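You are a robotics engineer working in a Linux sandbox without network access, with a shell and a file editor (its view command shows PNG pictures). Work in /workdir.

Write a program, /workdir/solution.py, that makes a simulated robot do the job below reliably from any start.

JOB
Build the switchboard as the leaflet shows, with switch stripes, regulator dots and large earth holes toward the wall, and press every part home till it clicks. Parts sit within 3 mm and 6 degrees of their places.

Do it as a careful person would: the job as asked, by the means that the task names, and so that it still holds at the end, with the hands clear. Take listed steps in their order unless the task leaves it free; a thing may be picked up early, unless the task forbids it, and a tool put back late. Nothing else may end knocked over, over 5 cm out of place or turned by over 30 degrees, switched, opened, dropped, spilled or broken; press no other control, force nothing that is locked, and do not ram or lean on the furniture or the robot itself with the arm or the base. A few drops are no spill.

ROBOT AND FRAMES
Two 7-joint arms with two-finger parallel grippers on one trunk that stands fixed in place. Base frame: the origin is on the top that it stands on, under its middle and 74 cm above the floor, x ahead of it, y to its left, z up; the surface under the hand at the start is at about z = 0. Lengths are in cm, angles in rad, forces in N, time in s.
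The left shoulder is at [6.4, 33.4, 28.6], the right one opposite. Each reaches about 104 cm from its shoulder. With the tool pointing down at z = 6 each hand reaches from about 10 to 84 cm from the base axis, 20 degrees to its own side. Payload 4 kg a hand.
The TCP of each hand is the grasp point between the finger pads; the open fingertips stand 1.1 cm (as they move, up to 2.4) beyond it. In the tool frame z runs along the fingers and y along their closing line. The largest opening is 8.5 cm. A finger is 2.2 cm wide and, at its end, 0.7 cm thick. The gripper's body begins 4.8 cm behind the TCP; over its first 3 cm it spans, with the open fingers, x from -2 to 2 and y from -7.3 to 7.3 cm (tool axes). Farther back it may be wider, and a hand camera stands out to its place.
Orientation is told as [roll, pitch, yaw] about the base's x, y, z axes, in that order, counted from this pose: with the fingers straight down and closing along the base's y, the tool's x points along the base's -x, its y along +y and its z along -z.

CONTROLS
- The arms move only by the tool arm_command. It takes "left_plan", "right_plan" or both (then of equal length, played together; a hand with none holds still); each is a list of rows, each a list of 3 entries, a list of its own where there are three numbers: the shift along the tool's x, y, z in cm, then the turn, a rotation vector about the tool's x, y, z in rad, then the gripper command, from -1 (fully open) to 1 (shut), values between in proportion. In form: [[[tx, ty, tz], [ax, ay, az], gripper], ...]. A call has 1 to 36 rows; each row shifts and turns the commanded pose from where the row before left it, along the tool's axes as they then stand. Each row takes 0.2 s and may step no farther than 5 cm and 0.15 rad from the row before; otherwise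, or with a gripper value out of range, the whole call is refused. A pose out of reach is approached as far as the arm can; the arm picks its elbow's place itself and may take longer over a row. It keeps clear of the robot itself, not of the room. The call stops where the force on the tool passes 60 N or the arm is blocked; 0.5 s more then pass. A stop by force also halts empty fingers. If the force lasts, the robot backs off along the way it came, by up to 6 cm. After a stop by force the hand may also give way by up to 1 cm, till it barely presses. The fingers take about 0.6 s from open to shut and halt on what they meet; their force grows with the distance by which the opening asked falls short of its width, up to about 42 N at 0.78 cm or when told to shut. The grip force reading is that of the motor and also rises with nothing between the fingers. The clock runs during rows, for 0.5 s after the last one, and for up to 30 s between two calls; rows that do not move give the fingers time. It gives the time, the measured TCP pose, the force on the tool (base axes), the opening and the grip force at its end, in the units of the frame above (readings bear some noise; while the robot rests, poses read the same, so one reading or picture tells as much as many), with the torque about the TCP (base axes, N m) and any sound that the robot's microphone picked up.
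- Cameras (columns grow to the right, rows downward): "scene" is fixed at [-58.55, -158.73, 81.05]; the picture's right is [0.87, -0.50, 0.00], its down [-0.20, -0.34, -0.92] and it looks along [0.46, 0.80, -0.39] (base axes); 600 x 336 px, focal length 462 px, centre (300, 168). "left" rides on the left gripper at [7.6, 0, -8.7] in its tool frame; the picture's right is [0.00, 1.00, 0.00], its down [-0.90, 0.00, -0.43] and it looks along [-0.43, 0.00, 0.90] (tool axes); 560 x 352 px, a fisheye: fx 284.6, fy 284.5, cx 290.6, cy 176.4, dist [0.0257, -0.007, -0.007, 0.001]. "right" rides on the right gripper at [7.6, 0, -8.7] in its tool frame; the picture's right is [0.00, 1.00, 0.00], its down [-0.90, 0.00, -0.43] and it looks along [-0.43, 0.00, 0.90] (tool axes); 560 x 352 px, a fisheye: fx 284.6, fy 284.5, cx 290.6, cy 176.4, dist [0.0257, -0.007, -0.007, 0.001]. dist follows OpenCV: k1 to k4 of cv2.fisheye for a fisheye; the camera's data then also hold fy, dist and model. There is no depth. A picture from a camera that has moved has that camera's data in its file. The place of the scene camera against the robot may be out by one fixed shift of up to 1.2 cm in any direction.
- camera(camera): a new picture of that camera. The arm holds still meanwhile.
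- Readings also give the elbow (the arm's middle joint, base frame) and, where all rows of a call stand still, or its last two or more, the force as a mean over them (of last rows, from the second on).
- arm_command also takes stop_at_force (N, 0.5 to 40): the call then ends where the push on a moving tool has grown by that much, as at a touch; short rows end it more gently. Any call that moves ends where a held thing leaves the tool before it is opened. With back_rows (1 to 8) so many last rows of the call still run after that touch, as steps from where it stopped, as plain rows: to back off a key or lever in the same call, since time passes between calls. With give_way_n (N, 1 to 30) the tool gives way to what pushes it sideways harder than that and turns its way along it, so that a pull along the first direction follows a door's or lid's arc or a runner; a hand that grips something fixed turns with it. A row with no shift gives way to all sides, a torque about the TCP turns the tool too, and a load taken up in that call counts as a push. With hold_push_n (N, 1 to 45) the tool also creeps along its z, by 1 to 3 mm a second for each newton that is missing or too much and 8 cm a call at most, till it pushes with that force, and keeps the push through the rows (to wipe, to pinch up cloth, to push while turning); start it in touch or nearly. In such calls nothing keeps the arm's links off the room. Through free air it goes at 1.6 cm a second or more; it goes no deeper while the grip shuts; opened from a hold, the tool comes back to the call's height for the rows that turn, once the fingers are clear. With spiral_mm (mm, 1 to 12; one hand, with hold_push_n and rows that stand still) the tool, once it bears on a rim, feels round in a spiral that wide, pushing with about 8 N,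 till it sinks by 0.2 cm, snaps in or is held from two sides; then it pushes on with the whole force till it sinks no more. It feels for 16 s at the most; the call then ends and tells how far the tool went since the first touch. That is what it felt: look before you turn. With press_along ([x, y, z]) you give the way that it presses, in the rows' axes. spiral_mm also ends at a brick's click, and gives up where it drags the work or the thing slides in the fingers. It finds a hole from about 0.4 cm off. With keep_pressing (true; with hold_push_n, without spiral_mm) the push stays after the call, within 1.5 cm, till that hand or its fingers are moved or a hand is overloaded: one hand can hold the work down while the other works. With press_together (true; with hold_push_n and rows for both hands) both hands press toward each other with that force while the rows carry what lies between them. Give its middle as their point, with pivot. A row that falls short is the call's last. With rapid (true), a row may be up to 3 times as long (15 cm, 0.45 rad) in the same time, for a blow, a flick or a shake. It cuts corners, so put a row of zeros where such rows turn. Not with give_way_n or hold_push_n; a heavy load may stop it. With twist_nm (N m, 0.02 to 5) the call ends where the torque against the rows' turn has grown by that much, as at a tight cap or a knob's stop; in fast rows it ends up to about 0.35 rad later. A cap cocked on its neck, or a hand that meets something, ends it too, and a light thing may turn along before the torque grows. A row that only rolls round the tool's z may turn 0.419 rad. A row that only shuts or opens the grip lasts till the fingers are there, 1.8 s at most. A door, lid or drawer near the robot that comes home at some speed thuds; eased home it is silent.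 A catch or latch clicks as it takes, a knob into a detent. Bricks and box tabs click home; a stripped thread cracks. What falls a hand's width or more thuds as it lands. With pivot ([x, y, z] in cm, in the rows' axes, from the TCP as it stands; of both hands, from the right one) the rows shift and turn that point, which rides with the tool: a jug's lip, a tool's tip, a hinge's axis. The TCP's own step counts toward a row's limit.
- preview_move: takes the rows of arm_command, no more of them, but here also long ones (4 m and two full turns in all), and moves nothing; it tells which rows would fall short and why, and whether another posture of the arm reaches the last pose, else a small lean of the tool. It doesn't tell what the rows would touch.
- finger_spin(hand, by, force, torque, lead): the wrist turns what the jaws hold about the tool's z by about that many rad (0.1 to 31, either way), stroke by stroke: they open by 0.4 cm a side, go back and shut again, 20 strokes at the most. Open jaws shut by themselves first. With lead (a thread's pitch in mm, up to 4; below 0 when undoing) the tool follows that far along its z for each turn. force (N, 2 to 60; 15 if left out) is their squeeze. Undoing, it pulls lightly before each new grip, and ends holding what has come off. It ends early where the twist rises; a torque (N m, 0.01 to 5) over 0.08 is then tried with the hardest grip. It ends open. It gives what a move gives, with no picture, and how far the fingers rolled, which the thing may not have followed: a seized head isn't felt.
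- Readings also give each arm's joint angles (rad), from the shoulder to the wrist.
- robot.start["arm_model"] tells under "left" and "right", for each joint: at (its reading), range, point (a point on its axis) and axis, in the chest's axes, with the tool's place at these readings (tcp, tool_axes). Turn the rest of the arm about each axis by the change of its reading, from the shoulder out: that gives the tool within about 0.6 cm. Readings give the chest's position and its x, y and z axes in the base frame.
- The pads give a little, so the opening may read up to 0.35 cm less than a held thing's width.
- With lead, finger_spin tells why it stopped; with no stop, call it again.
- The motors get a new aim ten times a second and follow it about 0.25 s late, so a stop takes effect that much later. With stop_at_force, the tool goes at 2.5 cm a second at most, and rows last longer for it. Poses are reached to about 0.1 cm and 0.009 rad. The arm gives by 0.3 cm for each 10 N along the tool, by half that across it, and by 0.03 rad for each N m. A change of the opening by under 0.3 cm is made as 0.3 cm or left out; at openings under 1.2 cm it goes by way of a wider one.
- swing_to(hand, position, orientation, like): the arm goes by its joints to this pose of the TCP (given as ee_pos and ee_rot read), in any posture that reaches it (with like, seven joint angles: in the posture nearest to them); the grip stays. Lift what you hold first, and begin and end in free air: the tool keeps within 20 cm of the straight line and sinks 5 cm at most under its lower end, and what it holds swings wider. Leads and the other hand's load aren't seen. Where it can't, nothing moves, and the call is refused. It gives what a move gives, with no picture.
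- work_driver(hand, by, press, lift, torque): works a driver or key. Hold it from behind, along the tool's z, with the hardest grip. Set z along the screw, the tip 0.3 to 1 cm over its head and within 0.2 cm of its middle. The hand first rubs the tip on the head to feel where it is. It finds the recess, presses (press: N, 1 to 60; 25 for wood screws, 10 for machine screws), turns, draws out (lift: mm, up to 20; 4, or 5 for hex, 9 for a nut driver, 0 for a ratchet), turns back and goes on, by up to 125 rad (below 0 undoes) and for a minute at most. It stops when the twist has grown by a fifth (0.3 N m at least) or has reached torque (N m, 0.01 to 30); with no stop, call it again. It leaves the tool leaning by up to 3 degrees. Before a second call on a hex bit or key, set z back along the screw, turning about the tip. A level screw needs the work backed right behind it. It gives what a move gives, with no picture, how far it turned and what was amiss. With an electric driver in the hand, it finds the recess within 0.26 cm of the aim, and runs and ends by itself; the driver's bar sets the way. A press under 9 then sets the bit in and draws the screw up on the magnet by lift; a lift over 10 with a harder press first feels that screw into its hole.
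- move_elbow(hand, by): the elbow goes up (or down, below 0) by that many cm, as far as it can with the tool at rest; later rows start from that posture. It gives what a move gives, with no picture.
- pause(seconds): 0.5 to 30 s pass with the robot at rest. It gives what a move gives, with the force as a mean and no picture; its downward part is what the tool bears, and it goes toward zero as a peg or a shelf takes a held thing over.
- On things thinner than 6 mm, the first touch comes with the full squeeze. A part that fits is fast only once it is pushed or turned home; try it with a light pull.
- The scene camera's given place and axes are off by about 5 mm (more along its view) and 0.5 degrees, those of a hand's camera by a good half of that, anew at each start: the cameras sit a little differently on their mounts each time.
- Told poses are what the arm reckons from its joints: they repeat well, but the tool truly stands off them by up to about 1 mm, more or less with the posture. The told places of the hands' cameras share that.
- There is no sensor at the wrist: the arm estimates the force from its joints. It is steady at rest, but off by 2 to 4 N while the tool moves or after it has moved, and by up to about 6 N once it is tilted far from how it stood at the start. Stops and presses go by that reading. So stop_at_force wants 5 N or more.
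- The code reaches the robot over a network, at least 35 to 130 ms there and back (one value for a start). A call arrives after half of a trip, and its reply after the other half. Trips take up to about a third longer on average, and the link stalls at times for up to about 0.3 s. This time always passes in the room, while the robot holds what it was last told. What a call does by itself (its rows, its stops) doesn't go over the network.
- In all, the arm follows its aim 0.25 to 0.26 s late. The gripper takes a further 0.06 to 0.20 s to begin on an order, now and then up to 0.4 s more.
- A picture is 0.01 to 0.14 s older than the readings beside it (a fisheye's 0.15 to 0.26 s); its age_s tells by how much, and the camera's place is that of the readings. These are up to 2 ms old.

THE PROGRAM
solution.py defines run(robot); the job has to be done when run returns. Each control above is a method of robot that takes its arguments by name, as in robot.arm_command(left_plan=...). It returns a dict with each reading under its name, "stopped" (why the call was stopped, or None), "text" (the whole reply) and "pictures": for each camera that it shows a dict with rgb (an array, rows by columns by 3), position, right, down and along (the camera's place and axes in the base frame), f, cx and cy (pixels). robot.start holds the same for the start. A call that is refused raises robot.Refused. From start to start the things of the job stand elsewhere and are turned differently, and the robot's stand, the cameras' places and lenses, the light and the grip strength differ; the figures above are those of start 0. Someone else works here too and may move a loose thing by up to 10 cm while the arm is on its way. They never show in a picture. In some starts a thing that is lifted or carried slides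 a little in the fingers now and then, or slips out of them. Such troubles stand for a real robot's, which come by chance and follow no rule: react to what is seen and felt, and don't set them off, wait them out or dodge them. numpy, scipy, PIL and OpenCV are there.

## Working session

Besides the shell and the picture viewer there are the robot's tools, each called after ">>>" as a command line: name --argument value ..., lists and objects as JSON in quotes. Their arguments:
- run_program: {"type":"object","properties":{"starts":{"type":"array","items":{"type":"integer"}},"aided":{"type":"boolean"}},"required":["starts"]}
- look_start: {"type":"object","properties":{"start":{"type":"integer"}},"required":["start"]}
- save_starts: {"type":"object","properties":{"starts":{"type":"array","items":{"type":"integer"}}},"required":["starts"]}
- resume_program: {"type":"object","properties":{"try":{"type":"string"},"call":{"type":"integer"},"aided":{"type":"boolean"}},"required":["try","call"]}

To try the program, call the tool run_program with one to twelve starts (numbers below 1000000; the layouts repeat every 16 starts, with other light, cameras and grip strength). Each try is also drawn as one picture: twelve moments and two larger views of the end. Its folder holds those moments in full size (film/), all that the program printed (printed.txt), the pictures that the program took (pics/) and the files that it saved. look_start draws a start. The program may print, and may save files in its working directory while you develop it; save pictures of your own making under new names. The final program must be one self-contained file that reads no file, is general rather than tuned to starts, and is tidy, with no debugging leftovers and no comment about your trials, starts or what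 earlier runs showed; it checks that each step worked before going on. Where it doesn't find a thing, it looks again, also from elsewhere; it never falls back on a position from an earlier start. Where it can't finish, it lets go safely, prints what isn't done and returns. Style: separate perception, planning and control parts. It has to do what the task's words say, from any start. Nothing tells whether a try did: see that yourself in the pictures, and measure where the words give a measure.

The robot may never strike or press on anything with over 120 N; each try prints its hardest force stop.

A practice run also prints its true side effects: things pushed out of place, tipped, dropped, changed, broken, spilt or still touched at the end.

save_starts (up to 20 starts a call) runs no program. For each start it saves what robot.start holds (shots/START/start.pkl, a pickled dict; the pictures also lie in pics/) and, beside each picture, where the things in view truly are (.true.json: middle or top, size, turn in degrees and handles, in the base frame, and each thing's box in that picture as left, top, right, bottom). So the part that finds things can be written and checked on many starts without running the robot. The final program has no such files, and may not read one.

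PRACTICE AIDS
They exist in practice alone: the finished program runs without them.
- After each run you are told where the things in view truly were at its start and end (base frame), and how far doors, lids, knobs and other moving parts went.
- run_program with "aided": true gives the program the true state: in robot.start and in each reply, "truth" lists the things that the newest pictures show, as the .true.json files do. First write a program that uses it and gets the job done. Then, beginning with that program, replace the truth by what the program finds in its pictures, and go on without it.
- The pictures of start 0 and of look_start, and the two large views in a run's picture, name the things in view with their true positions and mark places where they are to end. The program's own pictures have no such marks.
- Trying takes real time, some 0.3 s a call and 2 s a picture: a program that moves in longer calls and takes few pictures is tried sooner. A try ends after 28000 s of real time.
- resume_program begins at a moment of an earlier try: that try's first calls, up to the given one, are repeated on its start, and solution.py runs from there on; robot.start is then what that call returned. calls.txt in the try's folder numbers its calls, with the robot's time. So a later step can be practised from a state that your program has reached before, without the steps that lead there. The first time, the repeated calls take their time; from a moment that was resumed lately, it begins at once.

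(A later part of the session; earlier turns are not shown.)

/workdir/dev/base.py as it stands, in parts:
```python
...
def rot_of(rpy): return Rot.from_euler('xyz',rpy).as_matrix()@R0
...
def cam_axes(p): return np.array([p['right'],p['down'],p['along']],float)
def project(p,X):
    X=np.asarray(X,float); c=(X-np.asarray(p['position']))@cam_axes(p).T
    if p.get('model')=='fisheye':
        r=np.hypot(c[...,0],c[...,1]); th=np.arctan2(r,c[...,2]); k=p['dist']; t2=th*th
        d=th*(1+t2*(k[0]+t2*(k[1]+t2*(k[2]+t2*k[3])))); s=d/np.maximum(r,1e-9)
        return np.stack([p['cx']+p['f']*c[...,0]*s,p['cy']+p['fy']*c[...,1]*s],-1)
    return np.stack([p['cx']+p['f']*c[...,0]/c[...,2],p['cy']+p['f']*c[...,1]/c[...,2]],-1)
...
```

```bash
cd /workdir; head -60 runs/004_start0/printed.txt | cut -c1-900; python3 - <<'E'
import sys; sys.path.insert(0,'dev')
from base import *
def L(n):
    d=pickle.load(open(f'runs/004_start0/{n}.pkl','rb')); return list(d['pictures'].values())[0]
ims=[L(n)['rgb'][:,:,::-1] for n in ['hand0','hand1','hand2','hand3','hand4','handg1','handg4','own1','own4']]
cv2.imwrite('v/hand.png',np.vstack([np.hstack(ims[i:i+3]) for i in (0,3,6)]))
E
```

```text
left go [35 -2 30] -> [34.97 -1.97 29.99] [ 0.    -0.002  0.   ] F [0.4, -0.5, 1.3] o 8.51 None t 1.3
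raw [[0, 0, 0], [0, 0, 0], -1] 1 [35.02 -1.99 29.98] [0.0, 0.0, 0.0] 2.1
raw [[0, 0, 0], [0, 0, 0], -1] 1 [35.02 -1.98 29.98] [0.0, 0.0, 0.0] 2.9
raw [[0, 0, 0], [0, 0, 0], -1] 1 [35.02 -1.98 29.99] [0.0, 0.0, 0.0] 3.7
raw [[0, 0.03, 0], [0, 0, 0], -1] 1 [35.02 -1.98 29.98] [0.0, 0.0, 0.0] 4.5
raw [[0, 0.03, 0], [0, 0, 0], -1] 1 [35.02 -1.98 29.98] [0.0, 0.0, 0.0] 5.2
raw [[0, 0.03, 0], [0, 0, 0], -1] 1 [35.02 -1.98 29.98] [0.0, 0.0, 0.0] 6.0
raw [[0, 0.03, 0], [0, 0, 0], -1] 1 [35.08 -1.9  29.98] [0.0, 0.0, 0.002] 6.8
raw [[0, 0.03, 0], [0, 0, 0], -1] 1 [34.96 -1.85 29.99] [0.0, 0.0, 0.0] 7.6
raw [[0, 0.03, 0], [0, 0, 0], -1] 1 [34.96 -1.85 29.98] [0.0, 0.0, 0.0] 8.4
raw [[0, -0.1, 0], [0, 0, 0], -1] 1 [35.03 -1.99 30.01] [0.0, 0.0, 0.002] 9.2
raw [[0, -0.1, 0], [0, 0, 0], -1] 1 [34.96 -2.02 30.02] [0.0, 0.0, 0.0] 10.0
raw [[0, -0.1, 0], [0, 0, 0], -1] 1 [35.01 -2.2  29.98] [0.0, 0.0, 0.0] 10.8
raw [[0, -0.1, 0], [0, 0, 0], -1] 1 [34.97 -2.25 30.  ] [0.0, 0.0, 0.0] 11.6
raw [[0.1, 0, 0], [0, 0, 0], -1] 4 [34.97 -2.25 29.98] [0.0, 0.0, 0.0] 12.9
raw [[0.1, 0, 0], [0, 0, 0], -1] 4 [34.79 -2.25 29.97] [0.0, 0.0, 0.0] 14.3
raw [[0.1, 0, 0], [0, 0, 0], -1] 4 [34.69 -2.2  29.95] [0.0, 0.0, 0.0] 15.7
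raw [[0.1, 0, 0], [0, 0, 0], -1] 4 [34.63 -2.27 29.94] [0.0, 0.0, 0.0] 17.1
{'stopped': None, 'text': 'left hand would fall short: row 1 (row 1: joint 4 at its end (1 is at the shoulder); short by 42.8 cm and 0.0 rad; no clear posture reaches the last pose from here)', 'left hand would fall short': 'row 1 (row 1: joint 4 at its end (1 is at the shoulder); short by 42.8 cm and 0.0 rad; no clear posture reaches the last pose from here)', 'pictures': {}}
{'stopped': None, 'text': 'left hand would fall short: row 2 (row 2: joint 6, 7 at its end (1 is at the shoulder); short by 0.1 cm and 0.07 rad; another posture of the arm reaches the last pose)', 'left hand would fall short': 'row 2 (row 2: joint 6, 7 at its end (1 is at the shoulder); short by 0.1 cm and 0.07 rad; another posture of the arm reaches the last pose)', 'pictures': {}}
right go [ 30 -60  30] -> [ 30.06 -60.    30.  ] [ 0.001  0.002 -0.   ] F [0.5, 2.5, 2.1] o 8.51 None t 19.4
left go [ 32.52 -15.5   17.89] -> [ 32.47 -15.53  17.93] [ 0.     0.44  -0.003] F [-0.8, -0.1, -1.5] o 8.51 None t 21.0
   q [0.859, 0.892, -0.061, 0.977, -0.293, 1.557, 2.286] [27.81, 8.6, 55.11]
left go [ 28.47 -15.5   14.34] -> [ 28.53 -15.45  14.4 ] [0.005 0.    0.002] F [-0.1, -0.2, 0.4] o 8.51 None t 23.8
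   q [1.187, 0.679, 0.091, 1.426, -0.063, 1.044, 2.056] [16.39, 8.71, 61.31]
left go [ 29.68 -15.19  16.3 ] -> [ 29.72 -15.14  16.21] [-0.     0.204  1.051] F [0.2, 0.5, -1.8] o 8.51 None t 27.1
   q [1.159, 0.606, 0.243, 1.538, -0.396, 0.962, 1.347] [16.11, 11.19, 63.1]
left go [ 27.98 -12.86  13.89] -> [ 27.97 -12.87  13.95] [-2.000e-03  4.420e-01  2.093e+00] F [-2.5, -2.1, -2.2] o 8.51 None t 30.4
   q [1.508, 0.471, 0.485, 2.039, -0.682, 0.291, 0.552] [7.79, 13.72, 65.9]
left go [ 30.95 -15.5   18.16] -> [ 31.05 -15.51  18.08] [-0.004  0.094 -3.138] F [-0.3, -1.3, 0.2] o 8.51 None t 33.9
   q [1.688, 0.822, 1.061, 1.403, -0.66, 1.255, -0.618] [3.21, 1.9, 56.78]
left go [ 28.2  -17.75  16.  ] -> [ 28.15 -17.77  16.06] [ 0.007  0.403 -2.086] F [0.6, -1.7, 1.5] o 8.51 None t 37.3
   q [1.742, 1.159, 1.293, 0.997, -0.688, 1.682, -1.834] [0.4, -5.39, 44.9]
left go [ 29.5  -15.33  12.54] -> [ 29.47 -15.33  12.53] [ 0.    -0.004 -1.573] F [0.5, 0.1, -1.3] o 8.51 None t 40.1
   q [1.735, 1.037, 1.307, 1.47, -1.009, 1.396, -1.957] [0.98, -3.2, 49.39]
left go [35 -5 25] -> [35.   -5.1  24.92] [ 2.000e-03 -2.000e-03 -3.141e+00] F [1.8, -0.4, -1.6] o 8.51 None t 44.2
   q [1.562, 0.627, 1.114, 1.492, -0.567, 1.375, -0.414] [7.09, 7.89, 62.31]
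left go [40 40 25] -> [39.92 39.97 25.23] [ 0.00e+00  2.00e-03 -3.14e+00] F [-1.1, -0.1, 0.7] o 8.51 None t 47.8
   q [0.796, 0.283, 1.262, 1.908, -0.293, 1.161, 0.571] [15.31, 24.91, 68.8]
right go [ 32.52 -15.5   17.89] -> [ 32.55 -15.48  17.8 ] [-0.002  0.436 -0.003] F [1.9, 1.4, 0.5] o 8.51 None t 50.9
   q [0.995, 0.588, 0.871, 1.815, -0.49, 1.426, -3.061] [19.61, -13.5, 63.32]
right go [ 28.99 -16.39  14.34] -> [ 28.98 -16.36  14.37] [ 0.002 -0.003  1.054] F [1.9, 1.4, 0.3] o 8.51 None t 54.5
   q [1.278, 0.243, 0.787, 2.278, -0.269, 0.707, -2.386] [9.69, -23.11, 69.29]
right go [ 29.32 -15.19  16.3 ] -> [ 29.16 -15.27  16.27] [0.005 0.201 2.093] F [2.6, 0.3, 0.6] o 8.51 None t 58.5
   q [1.342, 0.241, 0.592, 2.183, 0.084, 0.812, -1.868] [9.01, -22.99, 69.41]
right go [ 26.45 -15.5   13.89] -> [ 26.5  -15.39  13.99] [0.    0.436 3.138] F [2.4, 0.2, 1.8] o 8.51 None t 65.9
   q [0.101, 0.602, -1.503, 2.532, 1.258, 1.131, -2.527] [29.31, -31.81, 63.6]
right go [ 30.86 -15.01  18.16] -> [ 30.76 -15.19  18.02] [-2.000e-03  1.010e-01 -2.785e+00] F [2.6, 2.1, 1.4] o 8.51 None t 68.7
   q [-0.291, 1.08, -1.932, 2.192, 1.072, 1.555, -1.634] [40.9, -44.91, 48.9]
right go [ 27.01 -14.06  10.01] -> [ 27.   -13.99  10.  ] [-0.005  0.406  2.617] F [2.2, 1.5, 0.6] o 8.51 None t 71.8
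   q [0.405, 0.665, -1.087, 2.363, 1.166, 1.093, -2.887] [29.8, -23.79, 62.0]
right go [ 30 -35  35] -> [ 30.01 -34.93  35.06] [0.    0.003 2.62 ] F [1.2, 0.3, 2.0] o 8.51 None t 75.8
   q [-1.133, 0.862, -2.281, 1.85, 0.651, 1.871, -1.662] [18.01, -62.3, 56.38]
right go [ 32 -22  35] -> [ 32.1  -21.93  34.98] [-0.052  1.498 -1.621] F [3.6, 0.6, 3.0] o 8.51 None t 80.0
   q [-1.068, 2.014, -2.477, 2.21, 0.792, 1.148, 0.339] [22.92, -67.28, 10.9]
left go [32  5 28] -> [31.96  4.92 27.89] [-0.007  0.004 -3.14 ] F [1.5, -0.8, -0.1] o 8.51 None t 82.1
   q [1.735, 0.372, 1.248, 1.74, -0.358, 1.295, -0.41] [4.38, 17.19, 67.62]
left go [32  5 28] -> [31.92  5.06 28.02] [-0.004 -0.003  2.356] F [0.0, -2.1, 0.7] o 8.51 None t 85.8
   q [1.609, 0.29, 1.021, 1.737, -0.255, 1.262, 0.258] [6.4, 20.4, 68.81]
left go [32  5 28] -> [32.1   5.03 27.98] [ 0.002 -0.002  1.569] F [-0.7, 0.3, -1.8] o 8.51 None t 88.8
```

View /workdir/v/hand.png

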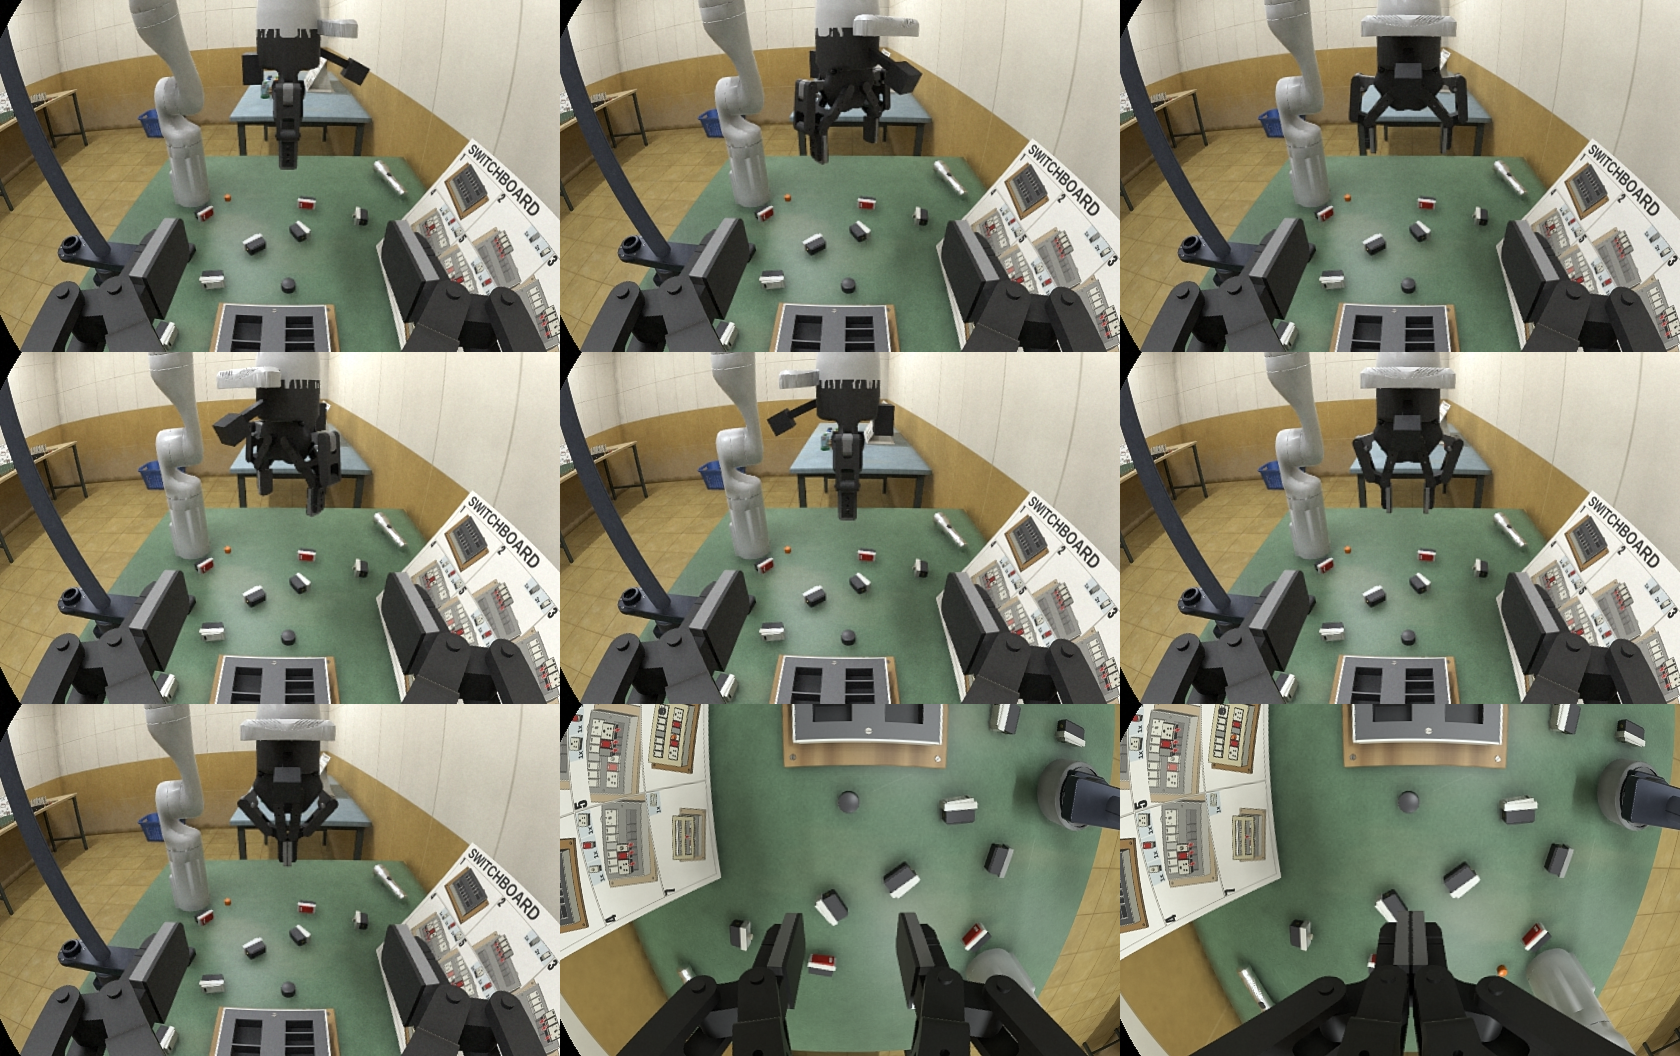

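```bash
cd /workdir; python3 - <<'E'
import sys; sys.path.insert(0,'dev')
from base import *
def L(n):
    return pickle.load(open(f'runs/004_start0/{n}.pkl','rb'))
out=[]
for n,ax in [('hand0',0),('hand2',1),('handg1',1),('handg4',1)]:
    d=L(n); p=d['pictures']['right']; R=rot_of(d['left_ee_rot']); t=np.array(d['left_ee_pos'])
    s=20; A,Z=np.meshgrid(np.arange(-11.5*s,11.5*s)/s,np.arange(-18*s,4*s)/s)
    P=t+A[...,None]*R[:,ax]+Z[...,None]*R[:,2]
    m=project(p,P).astype(np.float32)
    im=cv2.remap(p['rgb'][:,:,::-1].copy(),m[...,0],m[...,1],cv2.INTER_CUBIC)
    im=(255*(im/255.)**0.6).astype(np.uint8)
    for a in range(-10,11,2):
        cv2.line(im,(int((a+11.5)*s),0),(int((a+11.5)*s),440),(0,0,255) if a==0 else (255,200,0),1); cv2.putText(im,str(a),(int((a+11.5)*s),435),0,.4,(0,255,255))
    for z in range(-16,4,2):
        cv2.line(im,(0,(z+18)*s),(460,(z+18)*s),(0,0,255) if z==0 else (255,200,0),1); cv2.putText(im,str(z),(0,(z+18)*s),0,.4,(0,255,255))
    out.append(cv2.resize(im,None,fx=1.6,fy=1.6))
cv2.imwrite('v/hand.png',np.vstack([np.hstack(out[:2]),np.hstack(out[2:])]))
# board
out=[]
for n in ['calL0','calL3','calR0','calR3']:
    d=L(n); p=list(d['pictures'].values())[0]
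    s=25; Y,X=np.meshgrid(-15.5-np.arange(-16*s,16*s)/s,29.5-np.arange(-12*s,12*s)/s)
    m=project(p,np.stack([X,Y,X*0+5],-1)).astype(np.float32)
    out.append(cv2.remap(p['rgb'][:,:,::-1].copy(),m[...,0],m[...,1],cv2.INTER_CUBIC))
cv2.imwrite('v/board.png',np.vstack([np.hstack(out[:2]),np.hstack(out[2:])]))
E
```

```text
Traceback (most recent call last):
  File "<stdin>", line 7, in <module>
KeyError: 'left_ee_rot'
```

View /workdir/v/hand.png

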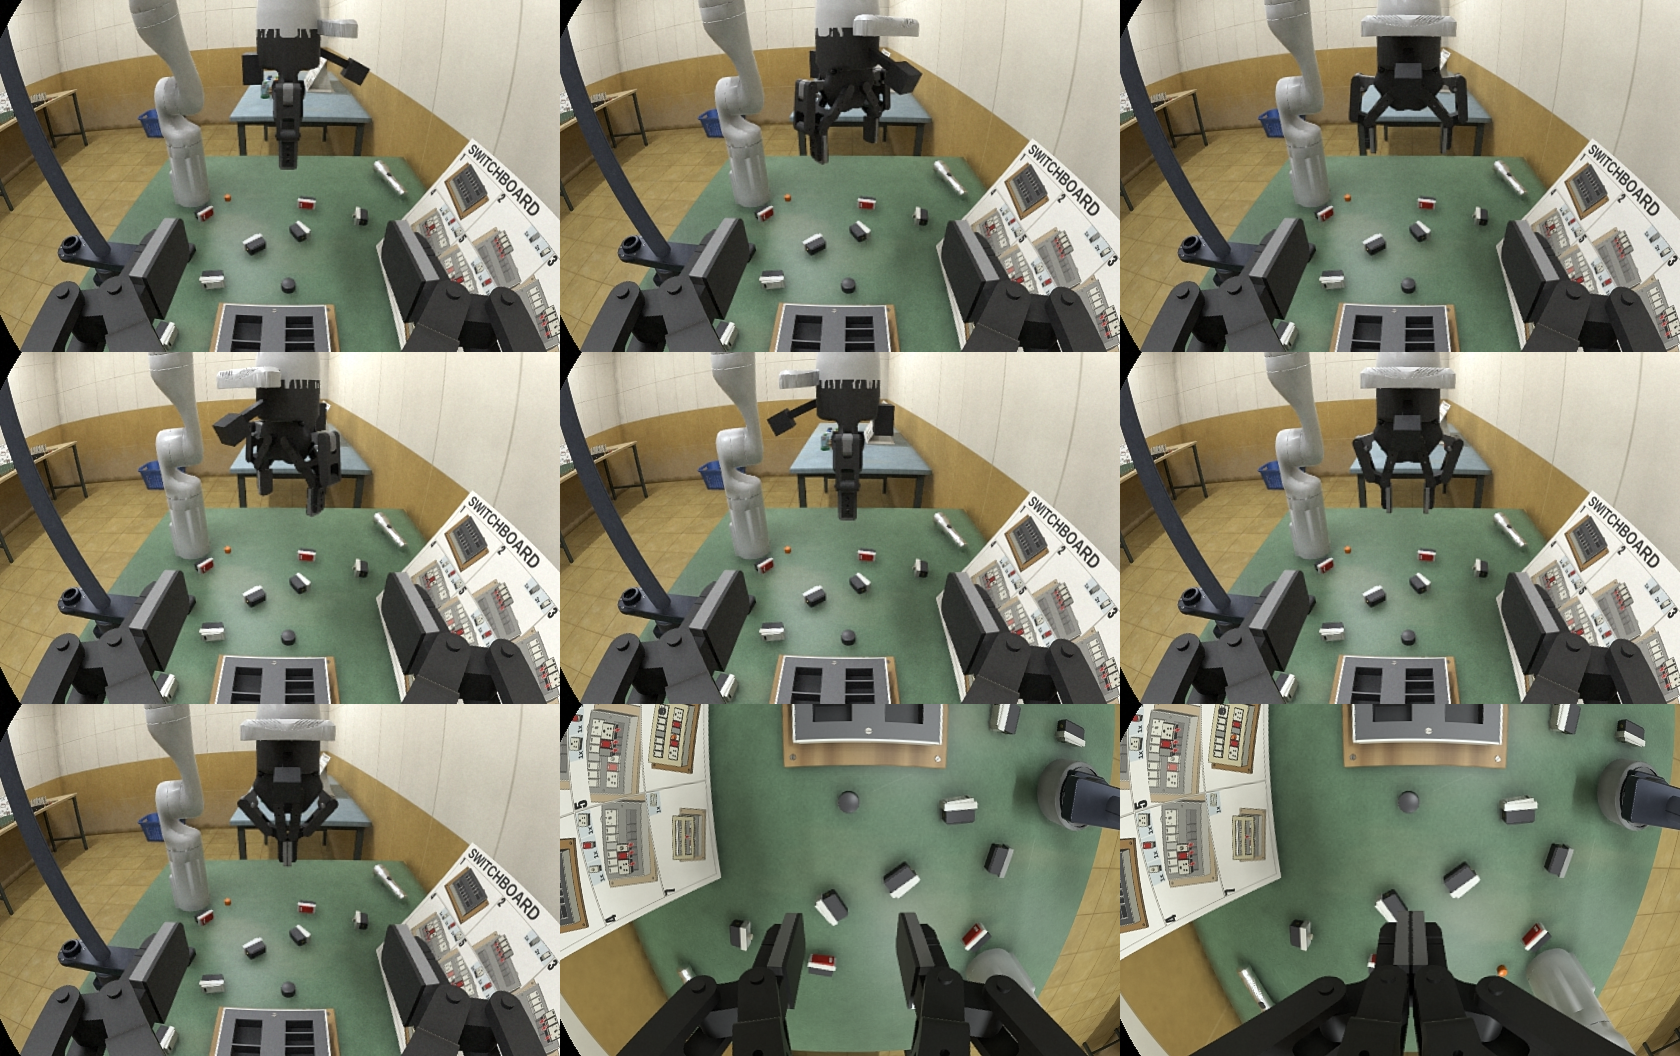

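View /workdir/v/board.png

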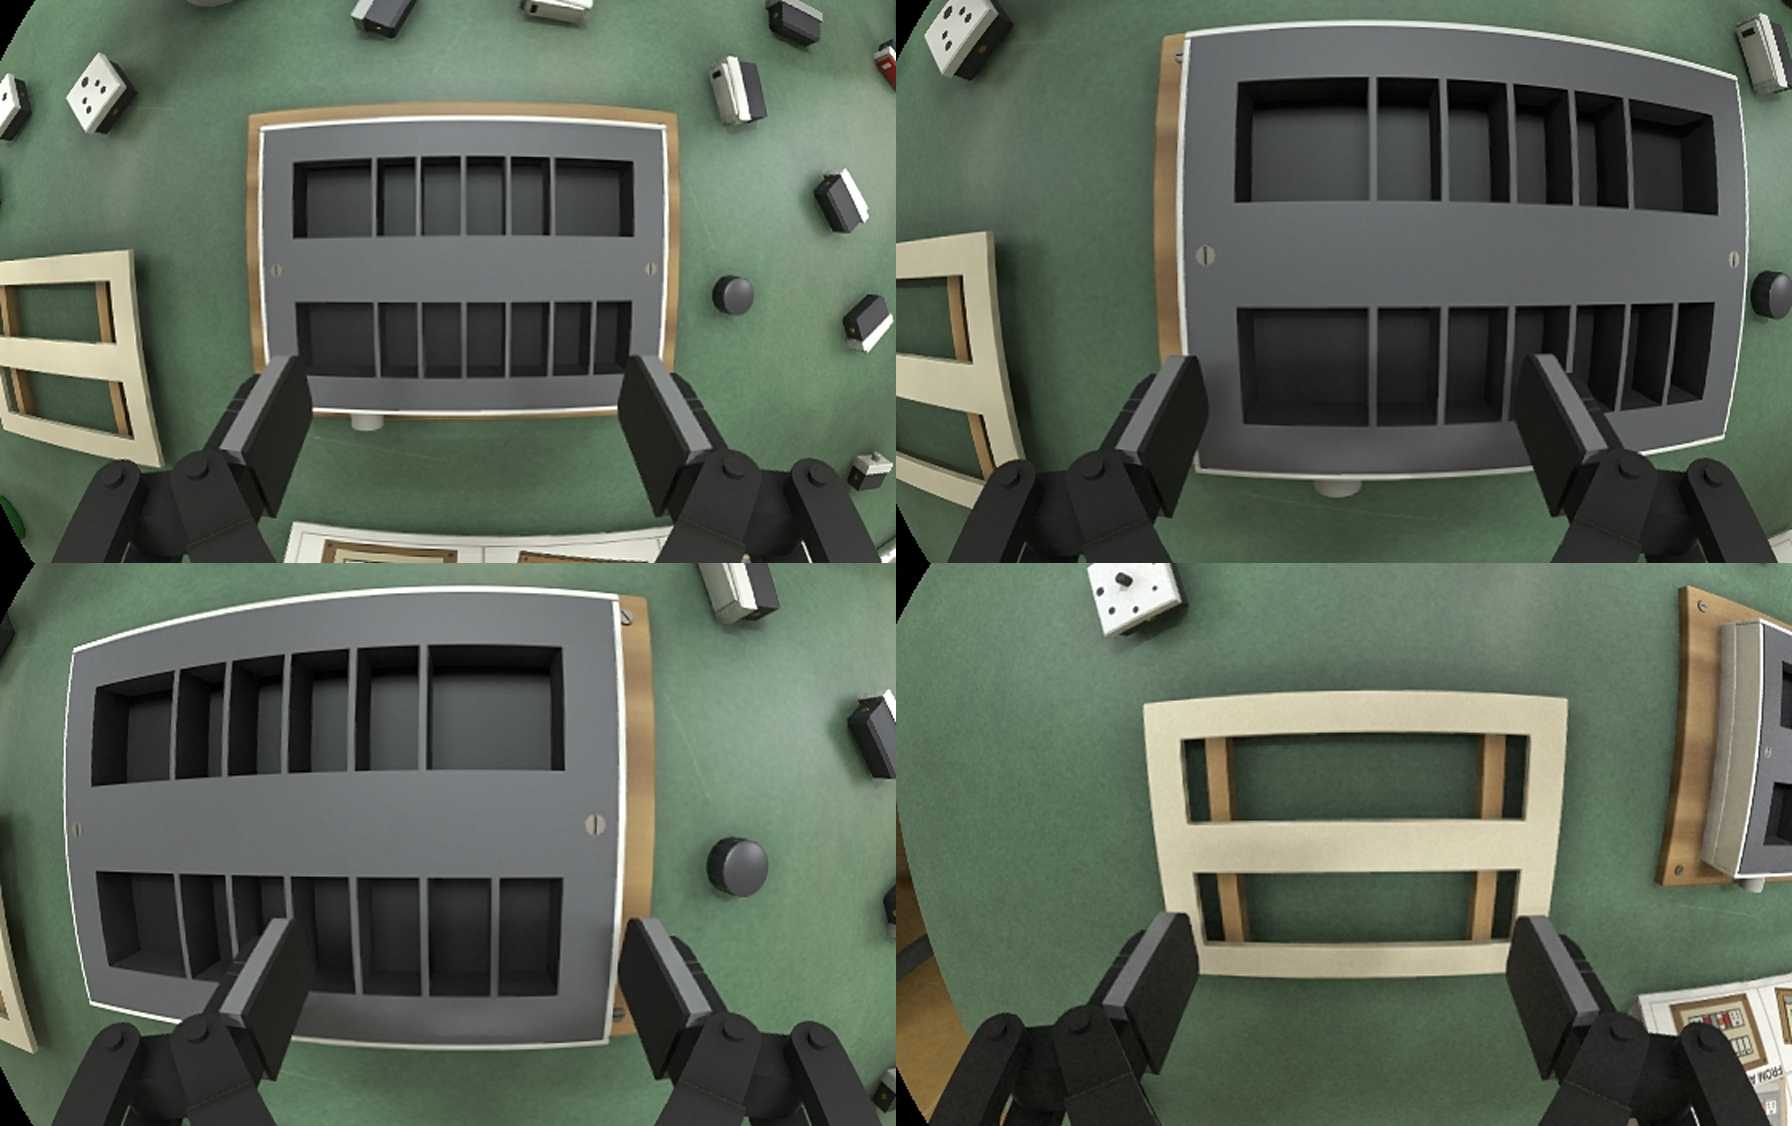

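```bash
cd /workdir; python3 - <<'E'
import sys; sys.path.insert(0,'dev')
from base import *
def L(n):
    return pickle.load(open(f'runs/004_start0/{n}.pkl','rb'))
print({k:v for k,v in L('hand0').items() if k!='pictures'})
out=[]
for n,ax,yaw in [('hand0',0,np.pi),('hand2',1,np.pi/2),('handg1',1,np.pi/2),('handg4',1,np.pi/2)]:
    d=L(n); p=d['pictures']['right']; R=rot_of([0,0,yaw]); t=np.array([32,5,28.])
    s=20; A,Z=np.meshgrid(np.arange(-11.5*s,11.5*s)/s,np.arange(-18*s,4*s)/s)
    P=t+A[...,None]*R[:,ax]+Z[...,None]*R[:,2]
    m=project(p,P).astype(np.float32)
    im=cv2.remap(p['rgb'][:,:,::-1].copy(),m[...,0],m[...,1],cv2.INTER_CUBIC)
    im=(255*(im/255.)**0.6).astype(np.uint8)
    for a in range(-10,11,2):
        cv2.line(im,(int((a+11.5)*s),0),(int((a+11.5)*s),440),(0,0,255) if a==0 else (255,200,0),1); cv2.putText(im,str(a),(int((a+11.5)*s),435),0,.4,(0,255,255))
    for z in range(-16,4,2):
        cv2.line(im,(0,(z+18)*s),(460,(z+18)*s),(0,0,255) if z==0 else (255,200,0),1); cv2.putText(im,str(z),(0,(z+18)*s),0,.4,(0,255,255))
    out.append(cv2.resize(im,None,fx=1.4,fy=1.4))
cv2.imwrite('v/hand.png',np.vstack([np.hstack(out[:2]),np.hstack(out[2:])]))
out=[]
for n in ['calL0','calR3']:
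    d=L(n); p=list(d['pictures'].values())[0]
    s=25; Y,X=np.meshgrid(-15.5-np.arange(-16*s,16*s)/s,29.5-np.arange(-12*s,12*s)/s)
    m=project(p,np.stack([X,Y,X*0+5],-1)).astype(np.float32)
    out.append(cv2.remap(p['rgb'][:,:,::-1].copy(),m[...,0],m[...,1],cv2.INTER_CUBIC))
cv2.imwrite('v/board.png',np.hstack(out))
E
```

```text
{'stopped': None, 'text': 'taken', 'taken': ''}
```

View /workdir/v/hand.png

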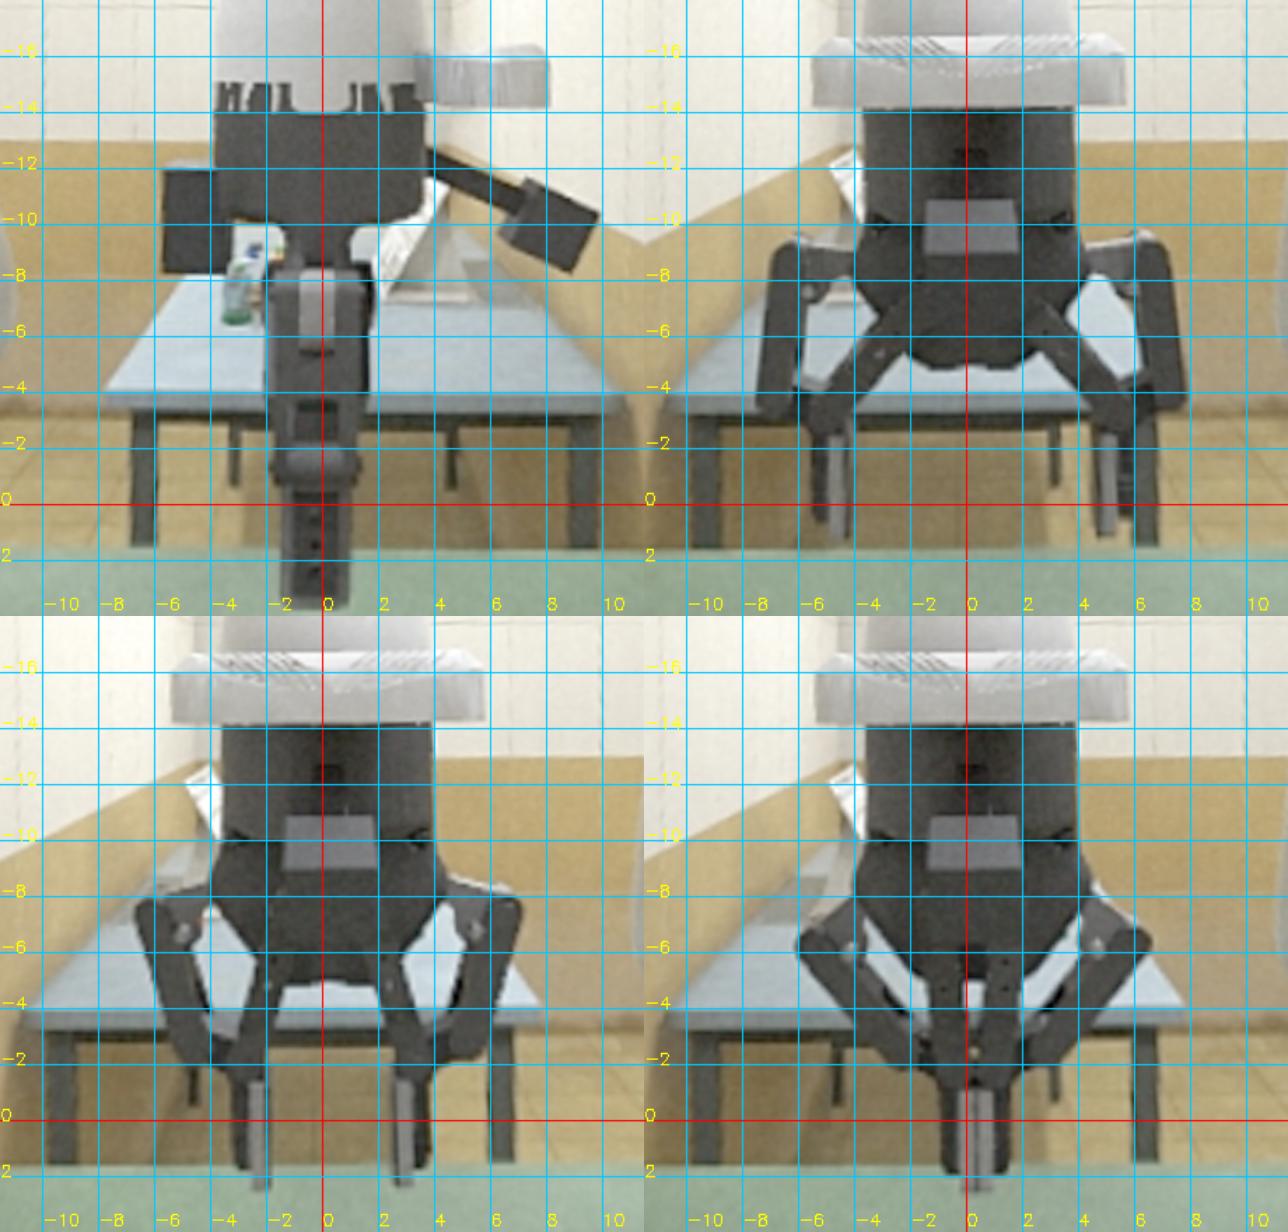

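View /workdir/v/board.png

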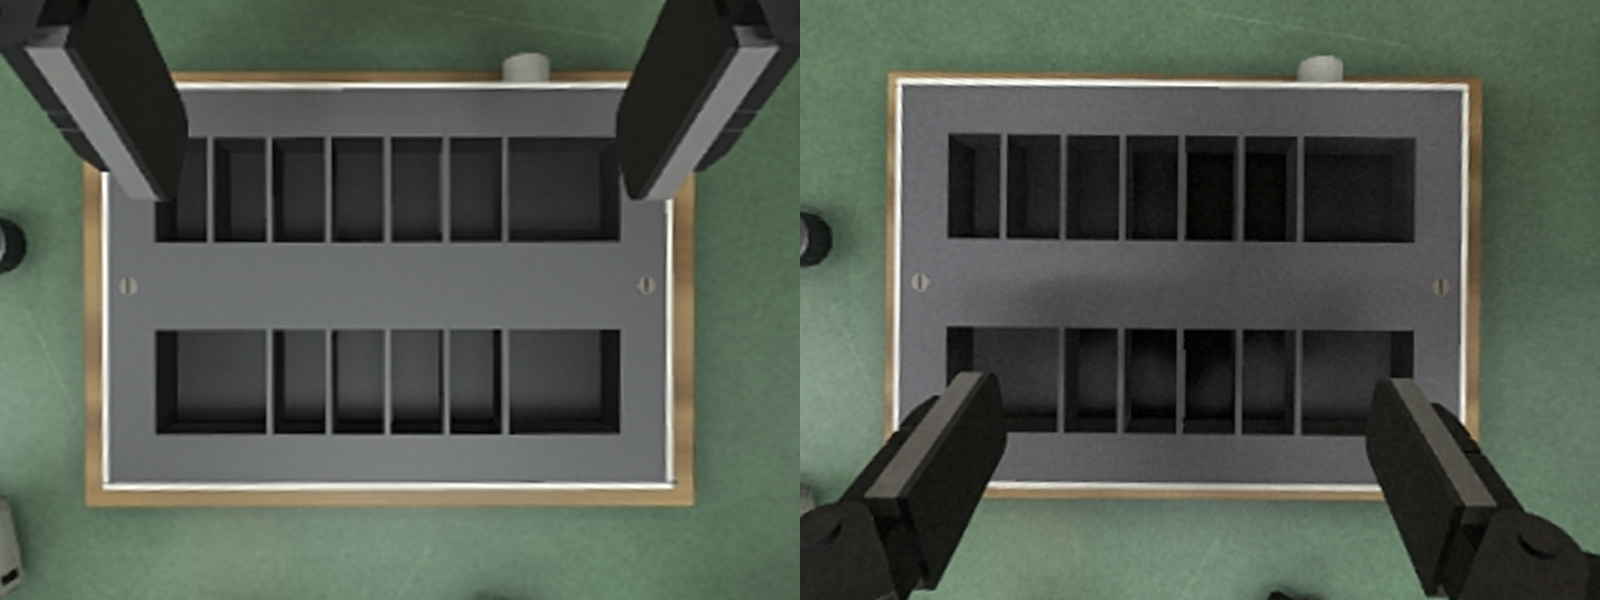

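```bash
cd /workdir; cat > dev/measure_board.py <<'E'
import sys; sys.path.insert(0,'dev')
from base import *
from scipy.optimize import least_squares
from scipy.ndimage import map_coordinates, gaussian_filter
def L(r,n): return list(pickle.load(open(f'runs/{r}/{n}.pkl','rb'))['pictures'].values())[0]
def fmask(p):
    m=np.zeros((352,560),np.uint8)
    cv2.fillPoly(m,[np.array([[160,212],[202,212],[204,270],[180,352],[10,352],[50,280],[120,262]]),np.array([[380,212],[420,212],[465,262],[530,280],[560,330],[560,352],[400,352],[378,270]])],1)
    return m
# board frame: u to the right seen from the front, v to the wall
def model(d):
    pitch,wall,row,ln,rw,rh,ext=d; P=[];N=[];K=[]
    def seg(a,b,n,k,st=0.5):
        a=np.array(a);b=np.array(b);c=max(2,int(np.linalg.norm(np.round(b-a,0))/st))
        for t in (np.arange(c)+.5)/c: P.append(a+(b-a)*t);N.append(n);K.append(k)
    for v0,cuts in ((row,[-4,-3,-2,-1,0,1,2,4]),(-row,[-4,-2,-1,0,1,2,4])):
        for a,b in zip(cuts,cuts[1:]):
            for s in (-1,1):
                for t in np.linspace(a+.25,b-.25,3*(b-a)): P.append([t*pitch,v0+s*ln/2]);N.append([0,s]);K.append(0)
        for t in np.linspace(-1.6,1.6,7):
            for c in cuts[1:-1]: P.append([c*pitch,v0+t]);N.append([1,0]);K.append(1)
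            for s in (-1,1): P.append([s*ext,v0+t]);N.append([s,0]);K.append(0)
    for s in (-1,1):
        for t in np.linspace(-10,10,21): P.append([t,s*rh]);N.append([0,s]);K.append(2)
        for t in np.linspace(-7,7,15): P.append([s*rw,t]);N.append([s,0]);K.append(2)
    P=np.array(P,float);N=np.array(N,float)
    return np.c_[P,0*P[:,0]],np.c_[N,0*N[:,0]],np.array(K)
def cor(p,c):
    q=dict(p); A=cam_axes(p); q['position']=p['position']+c[:3]@A; B=Rot.from_rotvec(c[3:6]).as_matrix()@A; q['right'],q['down'],q['along']=B; q['f']=p['f']*(1+c[6]); q['fy']=p['fy']*(1+c[6]); return q
def world(x,P): return P@Rot.from_euler('xyz',[x[4],x[5],x[3]]).as_matrix().T+x[:3]
for pics in ([L('004_start0',f'calL{i}') for i in range(7)],[L('004_start0',f'calR{i}') for i in range(6)]):
  for freef in (0,1):
    x=np.r_[30.0,-15.1,5,-np.pi/2,0,0, np.zeros(7), 2.35,.2,3.85,4.17,11.15,7.9,9.3]
    for it,rng in enumerate([6,5,3,2,2]):
        obs=[]
        P,N,K=model(x[13:])
        for p in pics:
            q=cor(p,x[6:13]); g=gaussian_filter(p['rgb'].astype(float).mean(2),0.6); fm=fmask(p)
            uv=project(q,world(x,P)); T=np.cross(N,[0,0,1]); t=project(q,world(x,P+.01*T))-uv; n=np.c_[-t[:,1],t[:,0]]; n/=np.linalg.norm(n,axis=1)[:,None]
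            n*=np.sign(((project(q,world(x,P+.01*N))-uv)*n).sum(1))[:,None]
            s=np.arange(-rng-2,rng+2.01,.25); S=uv[:,None]+s[None,:,None]*n[:,None]
            I=sum(map_coordinates(g,[S[...,1]+k*n[:,:1],S[...,0]-k*n[:,1:]],order=3,mode='nearest') for k in (-1.5,0,1.5))/3
            D=np.where(K[:,None]==1,2*I-np.roll(I,7,1)-np.roll(I,-7,1),np.roll(I,-3,1)-np.roll(I,3,1))[:,8:-8]; ss=s[8:-8]
            j=np.clip(D.argmax(1),1,len(ss)-2); r=np.arange(len(j)); a,b,c=D[r,j-1],D[r,j],D[r,j+1]; off=ss[j]+.25*np.clip(.5*(a-c)/np.minimum(a-2*b+c,-1e-6),-1,1)
            ui=np.clip(uv.round().astype(int),0,[559,351]); ok=(b>5)&(np.abs(off)<rng-.3)&(fm[ui[:,1],ui[:,0]]==0)&(uv>4).all(1)&(uv<[555,347]).all(1)
            obs.append((ok,(uv+off[:,None]*n)[ok],n[ok]))
        def res(x):
            P,N,K=model(x[13:]); W=world(x,P)
            r=[((project(cor(p,x[6:13]),W[ok])-m)*n).sum(1) for p,(ok,m,n) in zip(pics,obs)]
            return np.concatenate(r+[x[6:9]/.3*.3,x[9:12]/.005*.3,[x[12]*(1 if freef else 1e4)],[x[14]-.2],(x[13:]-[2.35,.2,3.85,4.17,11.15,7.9,9.3])*(1e3 if it<2 else 0)])
        x=least_squares(res,x,loss='soft_l1',f_scale=.3,x_scale='jac').x
    r=res(x); print(np.round(x[:6],3),'cam',np.round(x[6:13],4),'dims',np.round(x[13:],3),'n',len(r),'mad',np.median(np.abs(r)).round(3))
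    i=0
    for ok,m,n in obs:
        rr=r[i:i+len(m)]; i+=len(m); print('  ',len(m),np.median(np.abs(rr)).round(2),np.round(np.linalg.lstsq(n,np.clip(rr,-2,2),rcond=None)[0],2),end=';')
    print()
E
python3 dev/measure_board.py
```

```text
[ 3.0085e+01 -1.4949e+01  5.1890e+00 -1.5790e+00  2.0000e-03  1.0000e-03] cam [ 0.0944 -0.0299  0.4077  0.0015  0.002  -0.0099 -0.    ] dims [ 2.296  0.2    3.751  4.091 10.886  7.701  9.074] n 1740 mad 0.116
   242 0.11 [0.05 0.04];   233 0.21 [0.11 0.05];   253 0.13 [-0.08 -0.19];   247 0.08 [-0.05  0.03];   250 0.14 [-0.03  0.18];   259 0.08 [-0.02 -0.  ];   241 0.18 [ 0.08 -0.05];
[ 3.0085e+01 -1.4949e+01  5.1890e+00 -1.5790e+00  2.0000e-03  1.0000e-03] cam [ 9.440e-02 -2.950e-02  4.076e-01  1.500e-03  2.000e-03 -9.900e-03
 -2.000e-04] dims [ 2.296  0.2    3.752  4.092 10.888  7.703  9.076] n 1740 mad 0.117
   242 0.11 [0.05 0.04];   233 0.21 [0.11 0.05];   253 0.13 [-0.08 -0.19];   247 0.08 [-0.05  0.02];   250 0.14 [-0.03  0.18];   259 0.08 [-0.02 -0.  ];   241 0.18 [ 0.08 -0.05];
[ 2.9974e+01 -1.4986e+01  5.1000e+00 -1.5850e+00 -3.0000e-03 -1.0000e-03] cam [ 0.2662  0.0758  0.5065  0.0028 -0.     -0.005  -0.    ] dims [ 2.296  0.2    3.744  4.075 10.879  7.687  9.065] n 1502 mad 0.164
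   241 0.16 [-0.08 -0.1 ];   251 0.15 [ 0.09 -0.01];   252 0.17 [-0.21  0.21];   237 0.15 [-0.05  0.13];   266 0.19 [ 0.25 -0.05];   240 0.15 [-0.09 -0.04];
[ 2.9976e+01 -1.4982e+01  5.1120e+00 -1.5840e+00 -2.0000e-03 -0.0000e+00] cam [ 2.630e-01  8.090e-02  5.511e-01  2.500e-03 -3.000e-04 -4.000e-03
 -8.500e-03] dims [ 2.31   0.2    3.768  4.101 10.957  7.739  9.126] n 1503 mad 0.154
   241 0.16 [-0.08 -0.08];   252 0.15 [ 0.1  -0.02];   252 0.14 [-0.19  0.2 ];   237 0.14 [-0.06  0.12];   266 0.17 [ 0.25 -0.04];   240 0.16 [-0.09 -0.06];
```

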